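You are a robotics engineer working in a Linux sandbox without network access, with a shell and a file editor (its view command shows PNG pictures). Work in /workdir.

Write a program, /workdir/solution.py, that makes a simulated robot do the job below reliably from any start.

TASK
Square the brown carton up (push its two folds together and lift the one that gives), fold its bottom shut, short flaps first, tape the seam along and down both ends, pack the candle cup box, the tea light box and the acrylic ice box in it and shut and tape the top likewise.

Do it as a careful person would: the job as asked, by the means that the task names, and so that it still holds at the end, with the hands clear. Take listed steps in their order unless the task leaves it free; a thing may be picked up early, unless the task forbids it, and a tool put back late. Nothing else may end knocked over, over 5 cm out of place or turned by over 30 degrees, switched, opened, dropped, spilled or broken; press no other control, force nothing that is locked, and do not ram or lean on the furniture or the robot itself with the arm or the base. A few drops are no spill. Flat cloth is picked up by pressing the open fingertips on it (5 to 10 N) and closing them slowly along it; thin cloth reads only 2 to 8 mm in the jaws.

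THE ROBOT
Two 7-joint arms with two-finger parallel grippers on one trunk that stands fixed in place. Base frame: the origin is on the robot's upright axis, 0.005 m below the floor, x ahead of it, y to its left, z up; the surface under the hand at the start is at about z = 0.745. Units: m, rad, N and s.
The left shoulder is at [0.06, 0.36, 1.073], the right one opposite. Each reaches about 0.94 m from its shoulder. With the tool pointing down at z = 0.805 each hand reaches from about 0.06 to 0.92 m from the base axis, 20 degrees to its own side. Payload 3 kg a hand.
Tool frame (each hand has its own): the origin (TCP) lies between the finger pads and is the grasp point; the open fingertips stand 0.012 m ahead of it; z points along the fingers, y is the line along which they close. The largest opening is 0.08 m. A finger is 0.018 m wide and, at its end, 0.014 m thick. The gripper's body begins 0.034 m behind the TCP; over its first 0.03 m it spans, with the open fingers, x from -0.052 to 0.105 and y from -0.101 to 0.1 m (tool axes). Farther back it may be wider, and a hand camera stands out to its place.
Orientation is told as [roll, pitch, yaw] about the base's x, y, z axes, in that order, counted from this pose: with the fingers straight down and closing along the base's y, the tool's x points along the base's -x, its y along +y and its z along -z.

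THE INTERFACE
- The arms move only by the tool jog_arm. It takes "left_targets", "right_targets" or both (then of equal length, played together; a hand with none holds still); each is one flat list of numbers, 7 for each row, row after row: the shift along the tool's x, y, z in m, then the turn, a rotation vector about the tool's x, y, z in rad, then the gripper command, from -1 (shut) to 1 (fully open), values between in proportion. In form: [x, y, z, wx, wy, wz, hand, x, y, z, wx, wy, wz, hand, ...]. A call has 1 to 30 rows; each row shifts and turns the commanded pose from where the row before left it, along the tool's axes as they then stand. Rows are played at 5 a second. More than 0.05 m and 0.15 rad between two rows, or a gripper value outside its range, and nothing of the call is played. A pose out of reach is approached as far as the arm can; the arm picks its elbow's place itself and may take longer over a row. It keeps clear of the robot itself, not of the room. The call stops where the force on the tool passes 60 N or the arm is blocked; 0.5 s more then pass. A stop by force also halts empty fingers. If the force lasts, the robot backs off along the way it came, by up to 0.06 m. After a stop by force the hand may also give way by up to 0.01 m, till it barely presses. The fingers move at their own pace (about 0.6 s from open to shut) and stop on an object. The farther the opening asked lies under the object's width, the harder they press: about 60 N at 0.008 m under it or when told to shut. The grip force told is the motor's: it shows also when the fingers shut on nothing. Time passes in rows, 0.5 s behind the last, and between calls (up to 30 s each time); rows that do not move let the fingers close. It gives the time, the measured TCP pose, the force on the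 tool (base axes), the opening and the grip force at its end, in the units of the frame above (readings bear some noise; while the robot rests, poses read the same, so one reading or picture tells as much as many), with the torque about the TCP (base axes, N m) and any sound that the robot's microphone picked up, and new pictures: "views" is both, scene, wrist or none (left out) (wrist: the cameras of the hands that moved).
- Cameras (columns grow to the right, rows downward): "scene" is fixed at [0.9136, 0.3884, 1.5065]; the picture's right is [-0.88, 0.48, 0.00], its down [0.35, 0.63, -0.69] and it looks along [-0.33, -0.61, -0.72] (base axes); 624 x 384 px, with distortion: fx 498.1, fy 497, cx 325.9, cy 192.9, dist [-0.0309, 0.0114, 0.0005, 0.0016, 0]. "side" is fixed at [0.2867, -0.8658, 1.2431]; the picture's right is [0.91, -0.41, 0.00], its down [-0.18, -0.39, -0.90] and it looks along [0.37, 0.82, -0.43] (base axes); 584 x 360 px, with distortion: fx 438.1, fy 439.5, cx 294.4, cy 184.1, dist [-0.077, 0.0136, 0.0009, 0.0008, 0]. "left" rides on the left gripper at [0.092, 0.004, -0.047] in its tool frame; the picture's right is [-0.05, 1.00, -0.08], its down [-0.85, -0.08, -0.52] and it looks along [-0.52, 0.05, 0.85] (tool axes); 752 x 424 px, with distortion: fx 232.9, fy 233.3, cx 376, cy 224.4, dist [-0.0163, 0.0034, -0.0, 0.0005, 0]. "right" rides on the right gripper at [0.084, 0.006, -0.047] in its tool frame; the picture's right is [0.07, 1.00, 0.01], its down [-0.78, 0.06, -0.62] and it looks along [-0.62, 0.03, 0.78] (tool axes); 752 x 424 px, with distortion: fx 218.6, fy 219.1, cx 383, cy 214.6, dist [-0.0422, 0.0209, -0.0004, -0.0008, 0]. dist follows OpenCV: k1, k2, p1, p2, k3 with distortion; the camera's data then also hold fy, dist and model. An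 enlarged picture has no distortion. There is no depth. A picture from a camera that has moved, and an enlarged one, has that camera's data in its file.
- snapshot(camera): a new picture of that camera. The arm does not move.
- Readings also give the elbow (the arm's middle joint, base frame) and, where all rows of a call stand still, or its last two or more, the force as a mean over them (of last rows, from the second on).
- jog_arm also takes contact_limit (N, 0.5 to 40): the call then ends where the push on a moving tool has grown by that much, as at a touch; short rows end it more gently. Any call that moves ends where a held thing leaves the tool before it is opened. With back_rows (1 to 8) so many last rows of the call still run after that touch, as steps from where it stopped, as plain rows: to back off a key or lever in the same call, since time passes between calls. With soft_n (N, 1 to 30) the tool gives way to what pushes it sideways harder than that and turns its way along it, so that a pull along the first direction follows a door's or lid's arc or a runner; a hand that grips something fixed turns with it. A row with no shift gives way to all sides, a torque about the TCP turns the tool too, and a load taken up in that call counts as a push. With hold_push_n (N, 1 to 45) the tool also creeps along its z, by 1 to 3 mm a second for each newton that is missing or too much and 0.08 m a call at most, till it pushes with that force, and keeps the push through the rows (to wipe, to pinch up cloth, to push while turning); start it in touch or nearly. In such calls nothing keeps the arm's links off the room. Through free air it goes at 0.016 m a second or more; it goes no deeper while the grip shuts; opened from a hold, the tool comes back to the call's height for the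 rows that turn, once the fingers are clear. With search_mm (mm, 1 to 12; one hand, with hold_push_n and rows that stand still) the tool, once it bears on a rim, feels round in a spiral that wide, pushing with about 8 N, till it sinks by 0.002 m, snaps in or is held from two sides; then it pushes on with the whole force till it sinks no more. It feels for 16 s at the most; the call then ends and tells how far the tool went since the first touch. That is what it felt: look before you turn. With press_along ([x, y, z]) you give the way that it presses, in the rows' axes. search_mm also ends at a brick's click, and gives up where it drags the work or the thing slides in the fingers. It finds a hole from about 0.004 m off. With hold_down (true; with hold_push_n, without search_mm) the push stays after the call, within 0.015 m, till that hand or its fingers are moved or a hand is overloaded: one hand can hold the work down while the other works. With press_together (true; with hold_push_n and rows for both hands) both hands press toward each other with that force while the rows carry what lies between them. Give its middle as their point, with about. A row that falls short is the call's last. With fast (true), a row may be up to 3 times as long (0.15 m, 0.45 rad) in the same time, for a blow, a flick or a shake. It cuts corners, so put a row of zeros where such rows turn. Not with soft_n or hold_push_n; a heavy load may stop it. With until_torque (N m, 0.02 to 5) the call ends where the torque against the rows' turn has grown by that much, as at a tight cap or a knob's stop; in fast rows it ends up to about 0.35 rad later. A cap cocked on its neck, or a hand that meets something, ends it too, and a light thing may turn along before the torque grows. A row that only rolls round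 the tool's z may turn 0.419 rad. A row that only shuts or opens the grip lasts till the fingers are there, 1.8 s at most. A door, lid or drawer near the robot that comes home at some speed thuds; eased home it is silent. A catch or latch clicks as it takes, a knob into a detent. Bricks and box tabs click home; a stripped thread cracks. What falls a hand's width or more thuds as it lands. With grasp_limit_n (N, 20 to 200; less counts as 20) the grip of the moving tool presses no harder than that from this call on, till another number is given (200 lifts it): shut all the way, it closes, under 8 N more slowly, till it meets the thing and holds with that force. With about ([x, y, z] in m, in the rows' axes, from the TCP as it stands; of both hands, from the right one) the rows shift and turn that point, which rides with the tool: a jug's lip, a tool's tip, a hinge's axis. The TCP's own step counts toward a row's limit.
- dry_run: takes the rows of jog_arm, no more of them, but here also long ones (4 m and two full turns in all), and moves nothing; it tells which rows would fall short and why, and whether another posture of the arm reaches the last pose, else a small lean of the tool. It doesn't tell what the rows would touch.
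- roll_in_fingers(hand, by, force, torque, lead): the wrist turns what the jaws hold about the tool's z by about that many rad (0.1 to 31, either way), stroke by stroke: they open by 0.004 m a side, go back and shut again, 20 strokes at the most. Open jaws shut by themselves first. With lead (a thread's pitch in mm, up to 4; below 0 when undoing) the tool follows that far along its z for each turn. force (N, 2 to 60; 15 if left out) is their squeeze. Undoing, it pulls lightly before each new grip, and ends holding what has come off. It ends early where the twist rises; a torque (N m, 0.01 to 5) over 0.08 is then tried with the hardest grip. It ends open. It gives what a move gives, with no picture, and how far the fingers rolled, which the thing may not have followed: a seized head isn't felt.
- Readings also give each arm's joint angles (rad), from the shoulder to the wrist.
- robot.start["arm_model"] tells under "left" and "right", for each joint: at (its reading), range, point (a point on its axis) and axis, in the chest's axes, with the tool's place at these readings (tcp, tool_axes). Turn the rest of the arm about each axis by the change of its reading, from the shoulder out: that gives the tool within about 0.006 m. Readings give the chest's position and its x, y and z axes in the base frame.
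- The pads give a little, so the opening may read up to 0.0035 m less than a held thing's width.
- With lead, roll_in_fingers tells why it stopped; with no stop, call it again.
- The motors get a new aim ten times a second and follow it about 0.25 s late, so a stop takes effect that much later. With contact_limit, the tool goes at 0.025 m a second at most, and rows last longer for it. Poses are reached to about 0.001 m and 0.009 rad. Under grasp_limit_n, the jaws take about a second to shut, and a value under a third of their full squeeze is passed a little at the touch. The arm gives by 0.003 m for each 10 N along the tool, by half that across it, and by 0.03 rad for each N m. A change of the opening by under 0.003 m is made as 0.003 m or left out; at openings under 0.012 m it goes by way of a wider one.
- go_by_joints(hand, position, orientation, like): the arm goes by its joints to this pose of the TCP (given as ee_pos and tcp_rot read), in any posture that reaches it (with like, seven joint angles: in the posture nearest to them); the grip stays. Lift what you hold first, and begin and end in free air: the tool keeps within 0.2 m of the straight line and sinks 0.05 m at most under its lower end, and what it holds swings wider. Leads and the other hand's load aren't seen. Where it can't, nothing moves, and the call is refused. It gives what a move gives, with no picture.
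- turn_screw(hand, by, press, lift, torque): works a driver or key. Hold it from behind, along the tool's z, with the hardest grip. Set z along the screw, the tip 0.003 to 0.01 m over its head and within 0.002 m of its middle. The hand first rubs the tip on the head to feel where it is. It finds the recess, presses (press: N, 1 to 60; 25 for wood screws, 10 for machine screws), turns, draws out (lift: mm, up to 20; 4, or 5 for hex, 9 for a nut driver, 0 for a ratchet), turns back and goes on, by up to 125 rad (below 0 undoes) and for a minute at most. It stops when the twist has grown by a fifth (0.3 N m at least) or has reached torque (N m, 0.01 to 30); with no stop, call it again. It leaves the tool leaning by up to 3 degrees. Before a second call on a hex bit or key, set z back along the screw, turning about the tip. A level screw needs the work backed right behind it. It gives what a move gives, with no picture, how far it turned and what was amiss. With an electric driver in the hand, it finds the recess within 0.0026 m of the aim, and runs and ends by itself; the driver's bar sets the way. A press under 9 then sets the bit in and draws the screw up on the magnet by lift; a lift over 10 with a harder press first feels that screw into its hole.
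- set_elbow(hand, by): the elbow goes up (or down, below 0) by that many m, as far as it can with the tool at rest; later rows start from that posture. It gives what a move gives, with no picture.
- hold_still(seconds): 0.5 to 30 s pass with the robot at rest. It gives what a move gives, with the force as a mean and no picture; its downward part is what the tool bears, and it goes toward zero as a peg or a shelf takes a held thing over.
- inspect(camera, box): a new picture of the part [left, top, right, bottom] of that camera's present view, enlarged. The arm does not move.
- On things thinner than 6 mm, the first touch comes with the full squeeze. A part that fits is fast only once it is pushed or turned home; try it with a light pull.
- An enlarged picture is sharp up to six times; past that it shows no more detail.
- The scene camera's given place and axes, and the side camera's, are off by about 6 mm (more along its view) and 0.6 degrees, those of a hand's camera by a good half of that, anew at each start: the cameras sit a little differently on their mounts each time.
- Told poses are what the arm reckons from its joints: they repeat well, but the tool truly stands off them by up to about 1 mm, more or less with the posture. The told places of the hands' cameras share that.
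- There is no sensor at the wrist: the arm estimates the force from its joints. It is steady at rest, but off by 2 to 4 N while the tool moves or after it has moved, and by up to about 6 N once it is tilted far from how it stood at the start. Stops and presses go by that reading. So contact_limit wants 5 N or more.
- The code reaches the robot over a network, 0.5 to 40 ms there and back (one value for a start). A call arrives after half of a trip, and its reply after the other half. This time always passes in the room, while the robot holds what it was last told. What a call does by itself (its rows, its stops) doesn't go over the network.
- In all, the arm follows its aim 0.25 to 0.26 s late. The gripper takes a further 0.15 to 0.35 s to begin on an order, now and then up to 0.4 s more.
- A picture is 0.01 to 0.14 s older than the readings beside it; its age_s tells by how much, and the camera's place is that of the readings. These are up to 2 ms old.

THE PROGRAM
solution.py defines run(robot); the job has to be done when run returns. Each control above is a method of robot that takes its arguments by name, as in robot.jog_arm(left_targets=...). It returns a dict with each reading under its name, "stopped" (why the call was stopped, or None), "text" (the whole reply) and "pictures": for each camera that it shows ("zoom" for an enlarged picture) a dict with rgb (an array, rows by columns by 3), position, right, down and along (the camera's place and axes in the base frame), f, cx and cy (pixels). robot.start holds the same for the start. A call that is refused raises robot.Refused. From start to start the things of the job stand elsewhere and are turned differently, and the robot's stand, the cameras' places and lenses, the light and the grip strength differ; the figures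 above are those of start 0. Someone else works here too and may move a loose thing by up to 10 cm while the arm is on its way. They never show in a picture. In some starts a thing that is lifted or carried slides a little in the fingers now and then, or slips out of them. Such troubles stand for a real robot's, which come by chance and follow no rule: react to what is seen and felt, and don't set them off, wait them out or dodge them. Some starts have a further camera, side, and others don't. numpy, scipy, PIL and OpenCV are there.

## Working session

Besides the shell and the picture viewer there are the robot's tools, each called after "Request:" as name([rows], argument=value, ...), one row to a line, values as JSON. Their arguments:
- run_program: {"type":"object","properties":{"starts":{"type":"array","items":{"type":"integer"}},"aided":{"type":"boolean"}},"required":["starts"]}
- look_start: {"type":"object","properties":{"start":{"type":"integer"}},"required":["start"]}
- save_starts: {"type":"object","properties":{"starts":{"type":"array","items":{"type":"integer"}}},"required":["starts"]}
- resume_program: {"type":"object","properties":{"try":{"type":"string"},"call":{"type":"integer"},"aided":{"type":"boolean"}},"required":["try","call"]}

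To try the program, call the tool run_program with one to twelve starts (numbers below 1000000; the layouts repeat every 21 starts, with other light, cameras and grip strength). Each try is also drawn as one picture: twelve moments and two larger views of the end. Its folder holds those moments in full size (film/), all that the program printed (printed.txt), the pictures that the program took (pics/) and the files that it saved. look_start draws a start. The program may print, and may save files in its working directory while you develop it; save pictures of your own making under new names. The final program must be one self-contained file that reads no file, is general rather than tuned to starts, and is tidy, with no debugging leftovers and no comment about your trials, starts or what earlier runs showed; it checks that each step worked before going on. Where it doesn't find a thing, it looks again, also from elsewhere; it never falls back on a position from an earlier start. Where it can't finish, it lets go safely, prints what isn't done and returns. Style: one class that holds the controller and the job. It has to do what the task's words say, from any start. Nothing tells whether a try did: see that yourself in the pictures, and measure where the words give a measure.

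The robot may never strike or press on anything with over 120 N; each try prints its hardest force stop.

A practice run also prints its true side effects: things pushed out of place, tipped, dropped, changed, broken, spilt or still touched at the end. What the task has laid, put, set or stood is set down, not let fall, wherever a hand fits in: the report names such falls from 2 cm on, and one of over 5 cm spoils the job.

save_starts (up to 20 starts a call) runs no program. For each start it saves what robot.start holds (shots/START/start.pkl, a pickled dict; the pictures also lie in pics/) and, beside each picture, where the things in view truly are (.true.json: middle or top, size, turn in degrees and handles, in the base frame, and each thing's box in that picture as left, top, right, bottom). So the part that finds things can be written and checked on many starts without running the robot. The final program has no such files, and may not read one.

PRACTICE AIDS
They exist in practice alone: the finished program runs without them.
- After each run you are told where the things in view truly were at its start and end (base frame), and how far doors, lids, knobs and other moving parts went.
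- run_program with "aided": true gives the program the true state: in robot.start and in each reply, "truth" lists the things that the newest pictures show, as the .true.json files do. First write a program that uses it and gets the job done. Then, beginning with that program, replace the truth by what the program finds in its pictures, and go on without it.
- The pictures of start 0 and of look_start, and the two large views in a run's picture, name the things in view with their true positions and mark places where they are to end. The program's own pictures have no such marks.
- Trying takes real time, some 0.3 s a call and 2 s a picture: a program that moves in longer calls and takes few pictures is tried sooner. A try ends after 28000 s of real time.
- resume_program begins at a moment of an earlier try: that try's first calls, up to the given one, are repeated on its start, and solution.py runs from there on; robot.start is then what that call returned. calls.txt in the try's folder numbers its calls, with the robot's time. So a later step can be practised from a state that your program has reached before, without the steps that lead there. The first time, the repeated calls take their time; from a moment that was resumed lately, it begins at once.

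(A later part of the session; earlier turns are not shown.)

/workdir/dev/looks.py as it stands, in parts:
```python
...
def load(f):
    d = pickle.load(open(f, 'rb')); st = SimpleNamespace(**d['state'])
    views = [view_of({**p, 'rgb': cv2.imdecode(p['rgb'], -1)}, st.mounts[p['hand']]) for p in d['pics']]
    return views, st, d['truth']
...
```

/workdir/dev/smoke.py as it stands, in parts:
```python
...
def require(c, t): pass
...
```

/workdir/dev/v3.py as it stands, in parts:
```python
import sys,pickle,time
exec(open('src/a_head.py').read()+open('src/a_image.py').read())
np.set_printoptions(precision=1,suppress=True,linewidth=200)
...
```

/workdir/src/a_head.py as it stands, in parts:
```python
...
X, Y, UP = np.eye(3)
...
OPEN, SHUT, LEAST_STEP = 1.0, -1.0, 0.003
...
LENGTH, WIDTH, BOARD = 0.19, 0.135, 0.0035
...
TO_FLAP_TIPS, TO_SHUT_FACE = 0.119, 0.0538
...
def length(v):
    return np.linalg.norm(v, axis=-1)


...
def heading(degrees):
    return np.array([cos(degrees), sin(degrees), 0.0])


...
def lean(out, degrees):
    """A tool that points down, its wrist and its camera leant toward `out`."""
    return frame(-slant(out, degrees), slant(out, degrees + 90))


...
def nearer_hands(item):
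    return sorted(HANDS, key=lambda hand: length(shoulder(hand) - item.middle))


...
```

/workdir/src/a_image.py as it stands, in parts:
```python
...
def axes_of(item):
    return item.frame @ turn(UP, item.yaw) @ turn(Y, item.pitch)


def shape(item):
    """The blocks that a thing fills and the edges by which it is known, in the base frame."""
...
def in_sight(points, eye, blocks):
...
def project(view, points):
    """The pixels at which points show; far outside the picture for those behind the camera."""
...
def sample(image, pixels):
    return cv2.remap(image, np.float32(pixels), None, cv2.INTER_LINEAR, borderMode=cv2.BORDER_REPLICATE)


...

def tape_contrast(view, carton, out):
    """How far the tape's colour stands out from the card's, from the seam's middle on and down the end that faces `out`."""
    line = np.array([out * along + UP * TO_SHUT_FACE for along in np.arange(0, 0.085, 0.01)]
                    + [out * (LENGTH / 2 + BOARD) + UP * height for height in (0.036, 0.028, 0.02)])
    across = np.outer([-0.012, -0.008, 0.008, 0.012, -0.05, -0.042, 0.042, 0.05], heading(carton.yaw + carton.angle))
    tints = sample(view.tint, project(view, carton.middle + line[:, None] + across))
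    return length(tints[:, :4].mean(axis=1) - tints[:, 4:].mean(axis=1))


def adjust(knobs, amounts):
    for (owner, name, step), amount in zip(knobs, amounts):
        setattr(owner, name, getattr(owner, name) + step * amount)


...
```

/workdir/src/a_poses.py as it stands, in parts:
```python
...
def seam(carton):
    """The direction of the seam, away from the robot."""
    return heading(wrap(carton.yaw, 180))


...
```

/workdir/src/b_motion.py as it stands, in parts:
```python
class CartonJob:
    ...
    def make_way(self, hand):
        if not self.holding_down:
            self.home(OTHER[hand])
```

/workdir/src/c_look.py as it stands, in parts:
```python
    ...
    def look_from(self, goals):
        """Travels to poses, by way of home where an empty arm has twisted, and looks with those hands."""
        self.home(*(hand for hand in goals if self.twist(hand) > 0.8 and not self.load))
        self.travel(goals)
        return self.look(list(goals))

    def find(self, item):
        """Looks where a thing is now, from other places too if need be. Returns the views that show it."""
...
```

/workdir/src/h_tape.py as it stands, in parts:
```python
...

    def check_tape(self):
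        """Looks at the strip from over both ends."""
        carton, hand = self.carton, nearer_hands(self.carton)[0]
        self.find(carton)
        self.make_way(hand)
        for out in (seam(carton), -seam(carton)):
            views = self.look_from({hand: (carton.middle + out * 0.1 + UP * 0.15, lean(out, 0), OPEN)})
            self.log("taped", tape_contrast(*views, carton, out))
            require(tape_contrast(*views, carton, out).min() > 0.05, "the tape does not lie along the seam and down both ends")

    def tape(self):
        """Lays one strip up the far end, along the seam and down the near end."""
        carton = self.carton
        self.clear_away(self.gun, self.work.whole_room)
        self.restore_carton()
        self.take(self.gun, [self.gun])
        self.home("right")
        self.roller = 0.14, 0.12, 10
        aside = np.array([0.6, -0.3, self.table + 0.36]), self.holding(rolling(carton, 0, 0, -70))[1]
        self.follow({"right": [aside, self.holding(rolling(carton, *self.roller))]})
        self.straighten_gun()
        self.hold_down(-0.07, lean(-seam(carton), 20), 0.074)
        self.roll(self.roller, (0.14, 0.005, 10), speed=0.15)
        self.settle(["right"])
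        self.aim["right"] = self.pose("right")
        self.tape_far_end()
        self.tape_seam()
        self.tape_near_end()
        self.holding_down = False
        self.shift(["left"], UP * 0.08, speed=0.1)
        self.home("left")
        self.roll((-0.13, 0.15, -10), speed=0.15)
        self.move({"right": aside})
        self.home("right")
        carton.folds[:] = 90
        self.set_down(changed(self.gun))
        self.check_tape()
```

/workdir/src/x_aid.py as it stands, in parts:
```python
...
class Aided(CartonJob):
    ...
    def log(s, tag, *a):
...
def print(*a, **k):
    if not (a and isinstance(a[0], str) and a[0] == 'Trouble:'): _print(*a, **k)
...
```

```bash
cd /workdir && cat src/g_flaps.py src/x_aid.py dev/mk.sh dev/retry.py dev/sum.sh
```

```text
    # ------------------------------------------------------------------ flaps

    def shut_on_flaps(self, hands, lift=0.0):
        self.settle(hands, SHUT)
        self.shift(hands, UP * lift)
        require(all(0.0012 < self.gap(hand) < 0.006 for hand in hands), "a flap is not in the fingers")

    def pinch(self, flaps, splay, tilt):
        """Takes hold of flaps that are splayed so far, and brings them to the hands' tilt."""
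        poses = {hand: (*on_flap(*flap, splay, tilt), jaws(0.026 + 0.001 * abs(tilt - splay))) for hand, flap in flaps.items()}
        self.approach(self.carton, {hand: back_from(pose, 0.07) for hand, pose in poses.items()})
        self.move(poses, speed=0.08)
        self.move({hand: (*on_flap(*flap, tilt), jaws(0.02)) for hand, flap in flaps.items()}, speed=0.05)
        self.shut_on_flaps(flaps)

    def let_go(self, hands, opening=0.04):
        self.settle(hands, jaws(opening))
        self.withdraw(hands, 0.06)

    def splay(self, long):
        """Bends two opposite flaps outward till they stay there."""
        flaps, folds = held_flaps(self.carton, long), self.carton.folds[int(long)::2]
        if max(folds) < -25:
            return
        self.pinch(flaps, 0, 35 if long else 22)
        stages = (45, 0), (60, 0.01), (75, 0.03), (90, 0.05), (107, 0.08), (90, 0.06), (70, 0.03), (55, 0.01), (55, 0.001)
        self.move(*(bending(flaps, *stage) for stage in stages), speed=0.1, spin=0.5)
        self.carton.folds[int(long)::2] = -52
        self.let_go(HANDS)
        self.find_carton()
        require(max(self.carton.folds[int(long)::2]) < -25, "the flaps do not stay out")

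    def swivel(self, long):
        """Turns the carton till its long or its short walls face the hands."""
        by = wrap(self.work.yaws[long] - self.carton.yaw + 60, 180) - 60
        self.draw_by_flap(changed(self.carton, middle=self.work.place + UP * self.carton.middle[2], yaw=self.carton.yaw + by))

    def draw_by_flap(self, goal):
        """Slides and turns the carton to a goal by its near flap."""
        carton = self.carton
        flaps, splay = swivelling(carton, goal.middle, goal.yaw - carton.yaw), -carton.folds[flap_index(carton, near_flap(carton))]
        tilt = np.clip(splay, 0, 20)
        self.make_way("left")
        self.pinch({"left": flaps[0]}, splay, tilt)
        self.move(*(bending({"left": flap}, tilt, 0.001) for flap in flaps), speed=0.08, spin=0.5)
        vars(carton).update(vars(goal))
        self.let_go(["left"])
        self.find_carton()
        require(near(carton, goal, 0.02, 6), "the carton does not follow")

    def push_in(self, outs, deepest):
        """Pushes flaps in, and holds them till their creases have set."""
        self.move(pushing(self.carton, outs, -62), speed=0.1)
        self.move(*(pushing(self.carton, outs, fold) for fold in np.linspace(-55, deepest, 20)), speed=0.045)
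        self.log("pushed")
        self.wait(SETTING)
        self.move(*(pushing(self.carton, outs, fold) for fold in (90, 75, 60, 45)), speed=0.04)
        self.withdraw(outs, 0.06)

    def fold_short_flaps(self, deepest):
        """Folds both at once, so that each hand holds the carton against the other."""
        carton, outs = self.carton, sides(self.carton, False)
        self.approach(carton, pushing(carton, outs, -62, 0.05))
        self.push_in(outs, deepest)
        carton.folds[::2] = deepest / 2
        self.find_carton()
        require(min(carton.folds[::2]) > 35, "a short flap stands up again")

    def fold_last_flap(self):
        """One hand holds the carton down by its folded long flap while the other one pushes the second in."""
        carton, outs = self.carton, sides(self.carton, True)
        pusher, holder = sorted(HANDS, key=lambda hand: carton.folds[flap_index(carton, outs[hand])])
        down, flap = pressing(carton, outs[holder], outs[holder]), {pusher: outs[pusher]}
        self.approach(carton, {holder: raised(down[0], 0.03), **pushing(carton, flap, -62, 0.05)})
        self.follow({holder: down}, speed=0.05)
        self.push_in(flap, 100)
        self.follow({holder: down[::-1]}, speed=0.04)
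        carton.folds[1::2] = 50
        self.find_carton()
        require(min(carton.folds[1::2]) > 33, "a long flap stands up again")

    def trap_short_flaps(self):
        """The right hand holds the short flaps shut while the left one rolls the far long flap over them. Then the
        right one presses that flap home, so that it keeps them down."""
        carton, out = self.carton, far_side(self.carton)
        index = flap_index(carton, out)
        rest = min(carton.folds[index], 45)
        before = trapping(carton, rest, 0.07, 0.04)
        self.approach(carton, {**before, "left": (*raised(before["left"], 0.05), jaws(0.036))})
        self.move(before, trapping(carton, rest, 0.07), speed=0.08)
        self.shut_on_flaps(["left"])
        self.move(*(trapping(carton, fold, -0.003) for fold in np.linspace(rest, 40, 10)), trapping(carton, 45, 0.02),
                  trapping(carton, 63, 0.06), speed=0.06, spin=0.5)
        down = pressing(carton, out, -out)
        self.follow({"right": [raised(down[2], 0.025), down[2]]}, speed=0.06)
        self.let_go(["left"], 0.014)
        self.log("handed over")
        self.follow({"right": down[3:]}, speed=0.04)
        self.wait(SETTING)
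        self.follow({"right": down[::-1]}, speed=0.04)
        carton.folds[::2], carton.folds[index] = 85, 50
        self.find_carton()
        require(carton.folds[index] > 36, "the long flap does not stay over the short ones")

    def clasp(self, turned, height, lift):
        """Takes the carton between the fingertips of both hands, and lifts it."""
        carton, outs = self.carton, sides(self.carton, True)
        self.approach(carton, {hand: (carton.middle + slant(out, 35) * 0.22, lean(out, 25), OPEN) for hand, out in outs.items()})
        self.move(*(clasping(carton, height + over, turned, -away) for over, away in ((0.17, 0.06), (0.06, 0.04), (0, 0.03))))
        self.settle()
        self.aim = {hand: self.pose(hand) for hand in HANDS}
        free = self.force("left") - self.force("right")
        self.move(clasping(carton, height, turned, SQUEEZE), speed=0.04)
        self.move(clasping(carton, height + lift, turned, SQUEEZE), speed=0.07)
        self.log("clasped", (self.force("left") - self.force("right") - free) @ outs["left"])
        require((self.force("left") - self.force("right") - free) @ outs["left"] > 5, "the carton is not clasped")

    def bring_carton(self, place):
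        """Brings the squared carton to a place, turned as the work wants it."""
        carton, long = self.carton, abs(wrap(self.carton.yaw, 180)) < 45
        goal = changed(carton, middle=np.r_[place[:2], carton.middle[2]], yaw=carton.yaw + wrap(self.work.yaws[long] - carton.yaw, 180))
        if near(carton, goal, 0.02, 6):
            return
        if min(carton.folds) < 20:
            return self.draw_by_flap(goal)
        turned = 2 * carton.lower_fold
        self.clasp(turned, 0.02, 0.015)
        self.move(*(clasping(step, 0.035, turned, SQUEEZE) for step in between(carton, goal)),
                  *(clasping(goal, 0.021, turned, squeeze) for squeeze in (SQUEEZE, -0.03)), speed=0.05, spin=0.3)
        self.move(clasping(goal, 0.19, turned, -0.06))
        vars(carton).update(vars(goal))
        self.find_carton()

    def restore_carton(self):
        self.bring_carton(self.work.place)

    def turn_over(self):
        """Turns the carton between both hands onto its shut bottom."""
        carton = changed(self.carton)
        if carton.lower_fold:
            return
        self.clasp(0, 0, 0.06)
        self.move(*(clasping(carton, 0.06, turned, SQUEEZE) for turned in range(6, 181, 6)),
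                  clasping(carton, -0.035, 180, SQUEEZE), speed=0.07)
        self.move(clasping(carton, -0.05, 180, SQUEEZE), speed=0.025, contact_limit=8)
        self.log("turned")
        vars(self.carton).update(vars(self.standing(carton.middle, carton.yaw, True)))
        self.work.room_ahead = NOWHERE
        self.move(clasping(carton, -0.047, 180, -0.03), speed=0.06)
        self.move(clasping(carton, 0.17, 180, -0.06))
        self.find_carton()

    def shows_inside(self, box):
        views, carton = self.find(self.carton), self.carton
        return tinted(views, changed(box, middle=carton.middle, yaw=carton.yaw, size=(LENGTH, WIDTH, 2 * SHORT_HINGE))) > 0.08

    def set_in(self, box):
        """Sets a box crosswise into the carton, at any depth that lets the flaps shut."""
        offset, height, roll, *pitches = PACKING[box.name]
        self.clear_away(box, self.work.room_ahead, pitches)
        along = heading(wrap(self.carton.yaw - 90, 180) + 90)
        middle = np.r_[(self.carton.middle + along * offset)[:2], self.table + height]
        goals = [changed(box, middle=middle, yaw=bearing(along) + by, frame=turn(np.cross(along, UP), roll)) for by in (90, -90)]
        goal, over = self.take(box, goals, pitches), 0.095 if roll else 0.06
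        self.approach(self.carton, {self.load.hand: raised(self.holding(goal), over + 0.04)})
        self.set_down(goal, over, slack=0.08 - height)

    def pack(self, name):
        """Packs a box, unless an attempt that was cut short has left it in the carton."""
        box = next(box for box in self.boxes if box.name == name)
        if not ((box is self.slipped or near(box, self.carton, 0.06, 360)) and self.shows_inside(box)):
            self.set_in(box)
        self.boxes = [other for other in self.boxes if other is not box]

import pickle, os, sys, traceback, zlib, base64
np.set_printoptions(precision=4, suppress=True, linewidth=200)


class Counter:
    def __init__(s, robot, base):
        s.robot, s.n, s.start, s.Refused, s.truth = robot, base, robot.start, robot.Refused, {}
        s.take(robot.start)
    def take(s, o):
        t = o.get('truth') or []
        t = {x['name']: x for x in (t.get('things', []) if isinstance(t, dict) else t)}
        if o.get('pictures') or 'last' not in s.__dict__: s.last = t; s.truth.update(t)
        return o
    def __getattr__(s, k):
        def call(**kw):
            o = s.take(getattr(s.robot, k)(**kw))
            s.n += 1
            if s.n > 1300: raise KeyError('call cap')
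            if k == 'jog_arm':
                odd = [l[:160] for l in o['text'].split('\n') if not l.startswith(('time', 'left_', 'right_', 'chest', 'left joints allow', 'right joints allow', 'stops so far'))]
                odd = [l[:28] if 'as much as was asked' in l else l for l in odd if 'icture' not in l]
                if odd: say('  [%d]' % s.n, odd, *[np.round(o[h + '_joint angles'], 1) for h in HANDS if 'reach' in o['text'] and h + ' hand out' in o['text']])
            return o
        return call


def panel_centres(th, fl):
    w = np.array([np.cos(th), 0, np.sin(th)]); S, T, N = np.eye(3); m = np.array([np.sin(th), 0, -np.cos(th)])
    o = N * 0.00175; W = {'front': (o, N, 0.0503), 'back': (o + w * WIDTH, -N, 0.0503), 'left': (o - S * LENGTH / 2 + w * WIDTH / 2, m, 0.046), 'right': (o + S * LENGTH / 2 + w * WIDTH / 2, -m, 0.046)}
    out = {}
    for k, (c, i, h) in W.items():
        out['brown carton' if k == 'front' else 'brown carton %s wall' % k] = c - i * 0.00175
        for e, sg in (('top', 1), ('bottom', -1)):
            n = 'brown carton %s %s flap' % (k, e); a = np.radians(fl.get(n, 0))
            out[n] = c + T * sg * (h + 0.0342 * np.cos(a)) + i * (0.0342 * np.sin(a) - 0.00175)
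    return out


class Aided(CartonJob):
    snaps, close_up = True, False
    def true_state(s, cams=('scene', 'side')):
        r = s.robot
        if cams: r.truth = {k: v for k, v in r.truth.items() if 'carton' not in k}
        for c in cams:
            try: r.snapshot(camera=c)
            except r.Refused: pass
        t = r.truth if cams else r.last; fl = {k: v['now'] for k, v in t.items() if 'flap' in k}
        th = [t[k]['now'] for k in ('brown carton left wall', 'brown carton right wall') if k in t] + [180 - t[k]['now'] for k in ('brown carton back wall',) if k in t]
        th = np.radians((th + [88.88])[0]); M = panel_centres(th, fl); K = [k for k in M if k in t]
        if len(K) < 3: return None
        A = np.array([M[k] for k in K]); B = np.array([t[k]['centre'] for k in K])
        R = Rotation.align_vectors(B - B.mean(0), A - A.mean(0))[0].as_matrix(); o = B.mean(0) - R @ A.mean(0)
        mid = o + R @ (np.array([np.cos(th), 0, np.sin(th)]) * WIDTH / 2 + [0, 0, 0.00175])
        return SimpleNamespace(middle=mid, R=R, origin=o + R[:, 2] * 0.00175, angle=np.degrees(th), flaps=fl, yaw=bearing(R[:, 0]))
    def told(s, c):
        return '' if c is None else 'th %.1f %s mid %s yaw %.1f T %s' % (c.angle, ' '.join('%s%s=%.0f' % (k.split()[2][0], k.split()[3][0], v) for k, v in sorted(c.flaps.items(), key=lambda a: a[0].split()[3] + a[0]) if abs(v) > 2), np.round(c.middle, 3), c.yaw, np.round(c.R[:, 1], 3))
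    def off(s, i):
        if i.name == 'carton':
            c = s.true_state(())
            if c is None: return 'at %s %.1f ang %.1f' % (np.round(i.middle, 3), i.yaw, i.angle)
            return 'off %s yaw %.1f ang %.1f' % (np.round((i.middle - (c.origin if i.lying else c.middle)) * 1000), wrap(i.yaw - c.yaw, 180), i.angle)
        t = s.robot.last.get('red tape gun' if i.name == 'tape gun' else i.name)
        if not t: return 'at %s %.1f' % (np.round(i.middle, 3), i.yaw)
        m = np.array(t['centre']) - (i.name == 'tape gun') * (heading(t['yaw']) * 0.037 + heading(t['yaw'] + 90) * 0.0168)
        return 'off %s yaw %.1f' % (np.round((i.middle - m) * 1000), wrap(bearing(axes_of(i)[:, 0]) - t['yaw'], 180))
    def log(s, tag, *a):
        if tag == 'approach': txt = '%s %s | there %s | gain %.2f support %.2f' % (a[0].name, s.off(a[0]), s.off(a[1]), a[3], a[4])
        elif tag == 'found': txt = '%s %s support %.2f' % (a[0].name, s.off(a[0]), a[1])
        elif tag == 'load': txt = '%s %s pitch %.1f shift %s support %.2f gap %.4f %.0f N' % (a[0].name, s.off(a[0]), a[0].pitch, np.round(1000 * (s.pose(s.load.hand)[1].T @ (a[0].middle - s.pose(s.load.hand)[0]) - s.load.offset), 1), a[1], s.gap(s.load.hand), s.reading[s.load.hand + '_finger_force'])
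        elif tag == 'carton': txt = '%s folds %s || %s' % (s.off(s.carton), np.round(s.carton.folds), s.told(s.true_state(())))
        elif tag == 'taped': txt = str(np.round(a[0], 2))
        elif tag == 'closed': txt = str(np.round(a, 1))
        elif tag == 'work': txt = '%s %s %s' % (s.work.place, s.work.yaws, np.round(a, 2))
        elif tag == 'roll': txt = '%s %s R%s L%s' % (np.round(s.roller, 4), s.roller_place(), s.force('right'), s.force('left')) + (' gap %.1f %s' % (s.gap('right') * 1000, s.told(s.true_state())) if s.close_up else '')
        else: txt = '%s L%s R%s | %s' % (' '.join(str(np.round(x, 4)) for x in a), s.force('left'), s.force('right'), s.told(s.true_state()) if s.snaps else '')
        say('%d %s: %s' % (s.robot.n, tag, txt), *['twist %s %.2f' % (h, s.twist(h)) for h in HANDS if s.twist(h) > 0.6 and tag in ('found', 'approach', 'trouble')])
    def look(s, hands=HANDS):
        views = CartonJob.look(s, hands)
        pics = [{**v.picture, 'hand': h, 'rgb': cv2.imencode('.png', v.picture['rgb'])[1]} for v, h in zip(views, hands)]
        if s.work: pickle.dump(dict(pics=pics, truth=s.robot.last, state=s.state()), open('look_%d.pkl' % s.robot.n, 'wb'))
        return views
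    def state(s):
        return {k: v for k, v in s.__dict__.items() if k not in ('robot', 'reading', 'skip', 'until')}
    done, skip, until = 0, 0, 99
    def insist(s, step, *a):
        if s.skip: s.skip -= 1; return
        if s.done >= s.until: raise RuntimeError('until')
        CartonJob.insist(s, step, *a); s.done += 1
        pickle.dump(s.state(), open('state_%d.pkl' % s.robot.n, 'wb'))
        say('== %d step %d %s t=%.0f' % (s.robot.n, s.done, step.__name__, s.reading['time']))
    def recover(s):
        say('TROUBLE ' + ' < '.join('%s:%d' % (f.name, f.lineno) for f in traceback.extract_tb(sys.exc_info()[2])[:0:-1]), sys.exc_info()[1])
        if not s.robot.retry: raise RuntimeError('no retry')
        CartonJob.recover(s)


def say(*a):
    with open('log.txt', 'a') as f: print(*a, file=f)


def begin(robot, retry=False):
    j = Aided(Counter(robot, BASE)); j.robot.retry = retry; j.snaps = bool(robot.start.get('truth')) or BASE > 0
    if STATE: j.__dict__.update(pickle.loads(zlib.decompress(base64.b64decode(STATE)))); j.skip = j.done
    return j
def zoom(s, cam, P, rad):
    pic = s.robot.snapshot(camera=cam)['pictures'][cam]; d = P - pic['position']; z = d @ pic['along']
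    u, v, r = pic['cx'] + pic['f'] * (d @ pic['right']) / z, pic['cy'] + pic['f'] * (d @ pic['down']) / z, rad / z * pic['f']
    H, W = pic['rgb'].shape[:2]
    s.robot.inspect(camera=cam, box=[int(max(0, u - r * W / H)), int(max(0, v - r)), int(min(W, u + r * W / H)), int(min(H, v + r))])
_print = print
def print(*a, **k):
    if not (a and isinstance(a[0], str) and a[0] == 'Trouble:'): _print(*a, **k)
def guarded(job):
    try: job.run()
    except Exception as e: say('CRASH', traceback.format_exc()); print('CRASH', repr(e))
#!/bin/bash
# usage: mk.sh test.py [run call]
cd /workdir; cat src/[a-w]_*.py src/x_aid.py "$1" > solution.py
if [ -n "$2" ]; then python3 -c "
import sys,zlib,base64,glob
f=glob.glob('runs/$2/**/state_$3.pkl',recursive=True)[0]
print('BASE=$3;STATE=%r'%base64.b64encode(zlib.compress(open(f,'rb').read())))" >> solution.py; else echo "BASE=0;STATE=None" >> solution.py; fi
python3 -m py_compile solution.py

def run(robot):
    guarded(begin(robot, True))
#!/bin/bash
# usage: sum.sh run
for d in /workdir/runs/$1_start*; do echo "# $(basename $d) $(grep '^==' $d/log.txt | tail -1) | $(tail -1 $d/printed.txt | cut -c1-90)"; awk '/^==/{s=$4+1} /trouble:/{n=$1} /^TROUBLE/{print "  step " s " call " n ": " substr($0,9,230)}' $d/log.txt | sed 's/require:[0-9]* < //; s/:[0-9][0-9][0-9]*//g'; done
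```

```bash
cd /workdir && cat dev/sub.py && cat > tmp/e.py <<'E'
import sys; sys.path.insert(0,'dev')
import re
p='src/a_image.py'; s=open(p).read()
a=s.index('def tape_contrast'); b=s.index('def adjust')
s=s[:a]+'''def tape_contrast(view, carton):
    """How far the tape's colour stands out from the card's along the seam and down both ends, as far as these are in sight."""
    line = [X * along + UP * TO_SHUT_FACE for along in np.linspace(-0.08, 0.08, 17)]
    line += [X * end * (LENGTH / 2 + BOARD) + UP * height for end in (-1, 1) for height in (0.036, 0.028, 0.02)]
    line = carton.middle + line @ axes_of(carton).T
    across = np.outer([-0.012, -0.008, 0.008, 0.012, -0.05, -0.042, 0.042, 0.05], heading(carton.yaw + carton.angle))
    tints = sample(view.tint, project(view, line[:, None] + across))
    seen = in_sight(line, view.picture["position"], shape(carton)[0])
    return seen * length(tints[:, :4].mean(axis=1) - tints[:, 4:].mean(axis=1))


'''+s[b:]
open(p,'w').write(s)
p='src/h_tape.py'; s=open(p).read()
a=s.index('    def check_tape'); b=s.index('    def tape(self)')
s=s[:a]+'''    def check_tape(self):
        """Looks at the strip from several places, since glare hides a part of it from any one."""
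        carton, hand = self.carton, nearer_hands(self.carton)[0]
        views = self.find(carton)
        self.make_way(hand)
        for out in (seam(carton), -seam(carton)):
            views += self.look_from({hand: (carton.middle + out * 0.1 + UP * 0.15, lean(out, 0), OPEN)})
        contrast = np.max([tape_contrast(view, carton) for view in views], axis=0)
        self.log("taped", contrast)
        require(contrast.min() > 0.08, "the tape does not lie along the seam and down both ends")

'''+s[b:]
open(p,'w').write(s)
E
python3 tmp/e.py; ls runs/113_start98/ | head -30; cat dev/looks.py; cat dev/smoke.py
```

```text
def sub(f,*pairs):
    f='/workdir/'+f; s=open(f).read()
    if isinstance(pairs[0],str): pairs=[pairs]
    for a,b in pairs:
        assert a in s,(f,a); s=s.replace(a,b)
    open(f,'w').write(s)
def cut(f,a,b,new):
    f='/workdir/'+f; s=open(f).read(); i=s.index(a); k=s.index(b,i) if b else len(s)
    open(f,'w').write(s[:i]+new+s[k:])
calls.txt
film
film.png
log.txt
look_208.pkl
look_211.pkl
look_218.pkl
look_220.pkl
look_271.pkl
look_280.pkl
look_283.pkl
look_285.pkl
pics
printed.txt
solution.py
state_285.pkl
import glob, pickle, sys, re
src = ''.join(open(f).read() for f in sorted(glob.glob('/workdir/src/[a-x]_*.py')))
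exec(compile(src, 'all', 'exec'))
def load(f):
    d = pickle.load(open(f, 'rb')); st = SimpleNamespace(**d['state'])
    views = [view_of({**p, 'rgb': cv2.imdecode(p['rgb'], -1)}, st.mounts[p['hand']]) for p in d['pics']]
    return views, st, d['truth']
def tagged(pattern, tag):
    for log in sorted(glob.glob('/workdir/runs/%s/log.txt' % pattern)):
        for l in open(log):
            m = re.match(r'(\d+) %s' % tag, l)
            if m:
                f = log.replace('log.txt', 'look_%s.pkl' % m.group(1))
                if os.path.exists(f): yield f, l
def true_folds(c, truth):
    out = np.full(4, np.nan)
    for k, v in truth.items():
        if 'flap' in k and v['centre'][2] > c.middle[2]:
            w = k.split()[2]; wall = truth.get('brown carton' if w == 'front' else 'brown carton %s wall' % w) or v
            d = np.array(wall['centre']) - c.middle
            a, b = np.linalg.solve(np.array([heading(c.yaw), heading(c.yaw + c.angle)])[:, :2].T, d[:2])
            out[(1 if b > 0 else 3) if w in ('front', 'back') else (0 if a > 0 else 2)] = v['now']
    return out
"""Runs solution.py against a kinematic stub (no physics, vision stubbed, checks off) to catch plain coding errors."""
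import os, sys, pickle, glob
os.chdir('/workdir'); G = {'__name__': '__main__'}
S = pickle.load(open('data/scenes.pkl', 'rb'))[int((sys.argv + [4])[1])]; start = pickle.load(open(glob.glob('shots/*/start.pkl')[0], 'rb'))
exec(compile(open('solution.py').read(), 'solution.py', 'exec'))
os.makedirs('tmp/smoke', exist_ok=True); os.chdir('tmp/smoke'); os.system('rm -f *')
class Stub:
    class Refused(Exception): pass
    def __init__(s): s.start = {k: v for k, v in start.items() if k != 'truth'}; s.o = dict(s.start, stopped=None, text='heard: rip, snap'); s.n = 0
    def jog_arm(s, **k):
        s.o = o = dict(s.o); s.n += 1
        for h in HANDS:
            rows = np.reshape(k.get(h + '_targets', []), (-1, 7)); assert len(rows) <= 30
            p, R = np.array(o[h + '_ee_pos']), Rotation.from_euler('xyz', o[h + '_tcp_rot']).as_matrix() @ DOWN
            for r in rows:
                assert length(r[:3]) <= 0.05 and length(r[3:6]) <= 0.15 and abs(r[6]) <= 1, r
                p, R = p + R @ r[:3], R @ Rotation.from_rotvec(r[3:6]).as_matrix()
            o[h + '_ee_pos'], o[h + '_tcp_rot'] = p, Rotation.from_matrix(R @ DOWN).as_euler('xyz')
        return o
    def __getattr__(s, k): return lambda **kw: s.o
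def require(c, t): pass
_locate = locate
def locate(views, item, *a, **k):
    if item.name == 'leaflet': vars(item).update(vars(S[1][5]))
    return 0.9
def fit(*a, **k): return 0.9
def tinted(*a): return 0.9
def line_support(*a): return 0.1
def table_edges(*a): return list(S[2])
def seen_fold(v, c, i): return c.folds[i]
def make_out(s, views):
    s.table = S[0]; s.boxes = [laid(b, s.table)[0] for b in S[1][:3]]; s.carton, s.gun = S[1][3:5]; return []
CartonJob.make_out = make_out; _tt = CartonJob.touch_table
CartonJob.touch_table = lambda s, t: (_tt(s, t), S[0])[1]
def tape_contrast(*a): return np.ones(3)
CartonJob.look = lambda s, hands=HANDS: (s.settle(hands), [])[1]
r = Stub(); run(r); print(r.n, 'calls'); os.system('grep -A30 "CRASH\\|TROUBLE" log.txt 2>/dev/null | tail -12 | cut -c1-200')
```

```bash
cd /workdir && cat > tmp/t5.py <<'E'
exec(open('dev/looks.py').read())
st=load('runs/113_start98/look_285.pkl')[1]
V=sum((load('runs/113_start98/look_%d.pkl'%n)[0] for n in (280,283,285)),[])
C=np.array([tape_contrast(v,st.carton) for v in V]); print(np.round(C,2)); print(np.round(C.max(0),2))
E
python3 tmp/t5.py; sed -i 's/CartonJob.look = lambda s, hands=HANDS: (s.settle(hands), \[\])\[1\]/CartonJob.look = lambda s, hands=HANDS: (s.settle(hands), [None])[1]/' dev/smoke.py; dev/mk.sh dev/retry.py && OMP_NUM_THREADS=1 python3 dev/smoke.py
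```

```text
[[0.25 0.25 0.26 0.27 0.27 0.28 0.28 0.29 0.3  0.29 0.3  0.31 0.31 0.31 0.32 0.33 0.33 0.   0.   0.   0.16 0.15 0.16]
 [0.36 0.35 0.35 0.35 0.36 0.36 0.36 0.37 0.37 0.37 0.37 0.37 0.37 0.36 0.37 0.37 0.37 0.   0.   0.   0.26 0.25 0.25]
 [0.06 0.07 0.09 0.13 0.18 0.21 0.22 0.24 0.25 0.27 0.28 0.28 0.29 0.29 0.3  0.3  0.3  0.29 0.3  0.29 0.   0.   0.  ]
 [0.25 0.26 0.25 0.25 0.25 0.25 0.23 0.21 0.18 0.16 0.14 0.13 0.12 0.15 0.23 0.27 0.27 0.   0.   0.   0.29 0.29 0.28]]
[0.36 0.35 0.35 0.35 0.36 0.36 0.36 0.37 0.37 0.37 0.37 0.37 0.37 0.36 0.37 0.37 0.37 0.29 0.3  0.29 0.29 0.29 0.28]
CRASH Traceback (most recent call last):
  File "solution.py", line 2016, in guarded
  File "solution.py", line 1896, in run
  File "solution.py", line 1990, in insist
  File "solution.py", line 1869, in insist
  File "solution.py", line 1004, in survey
  File "solution.py", line 974, in look_round
  File "solution.py", line 1981, in look
AttributeError: 'NoneType' object has no attribute 'picture'

CRASH AttributeError("'NoneType' object has no attribute 'picture'")
2 calls
```

```bash
cd /workdir && sed -i "s/^r = Stub(); run(r)/if 'Aided' in globals(): del Aided.look\nr = Stub(); run(r)/" dev/smoke.py && OMP_NUM_THREADS=1 python3 dev/smoke.py
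```

```text
The carton is packed, shut and taped.
506 calls
```

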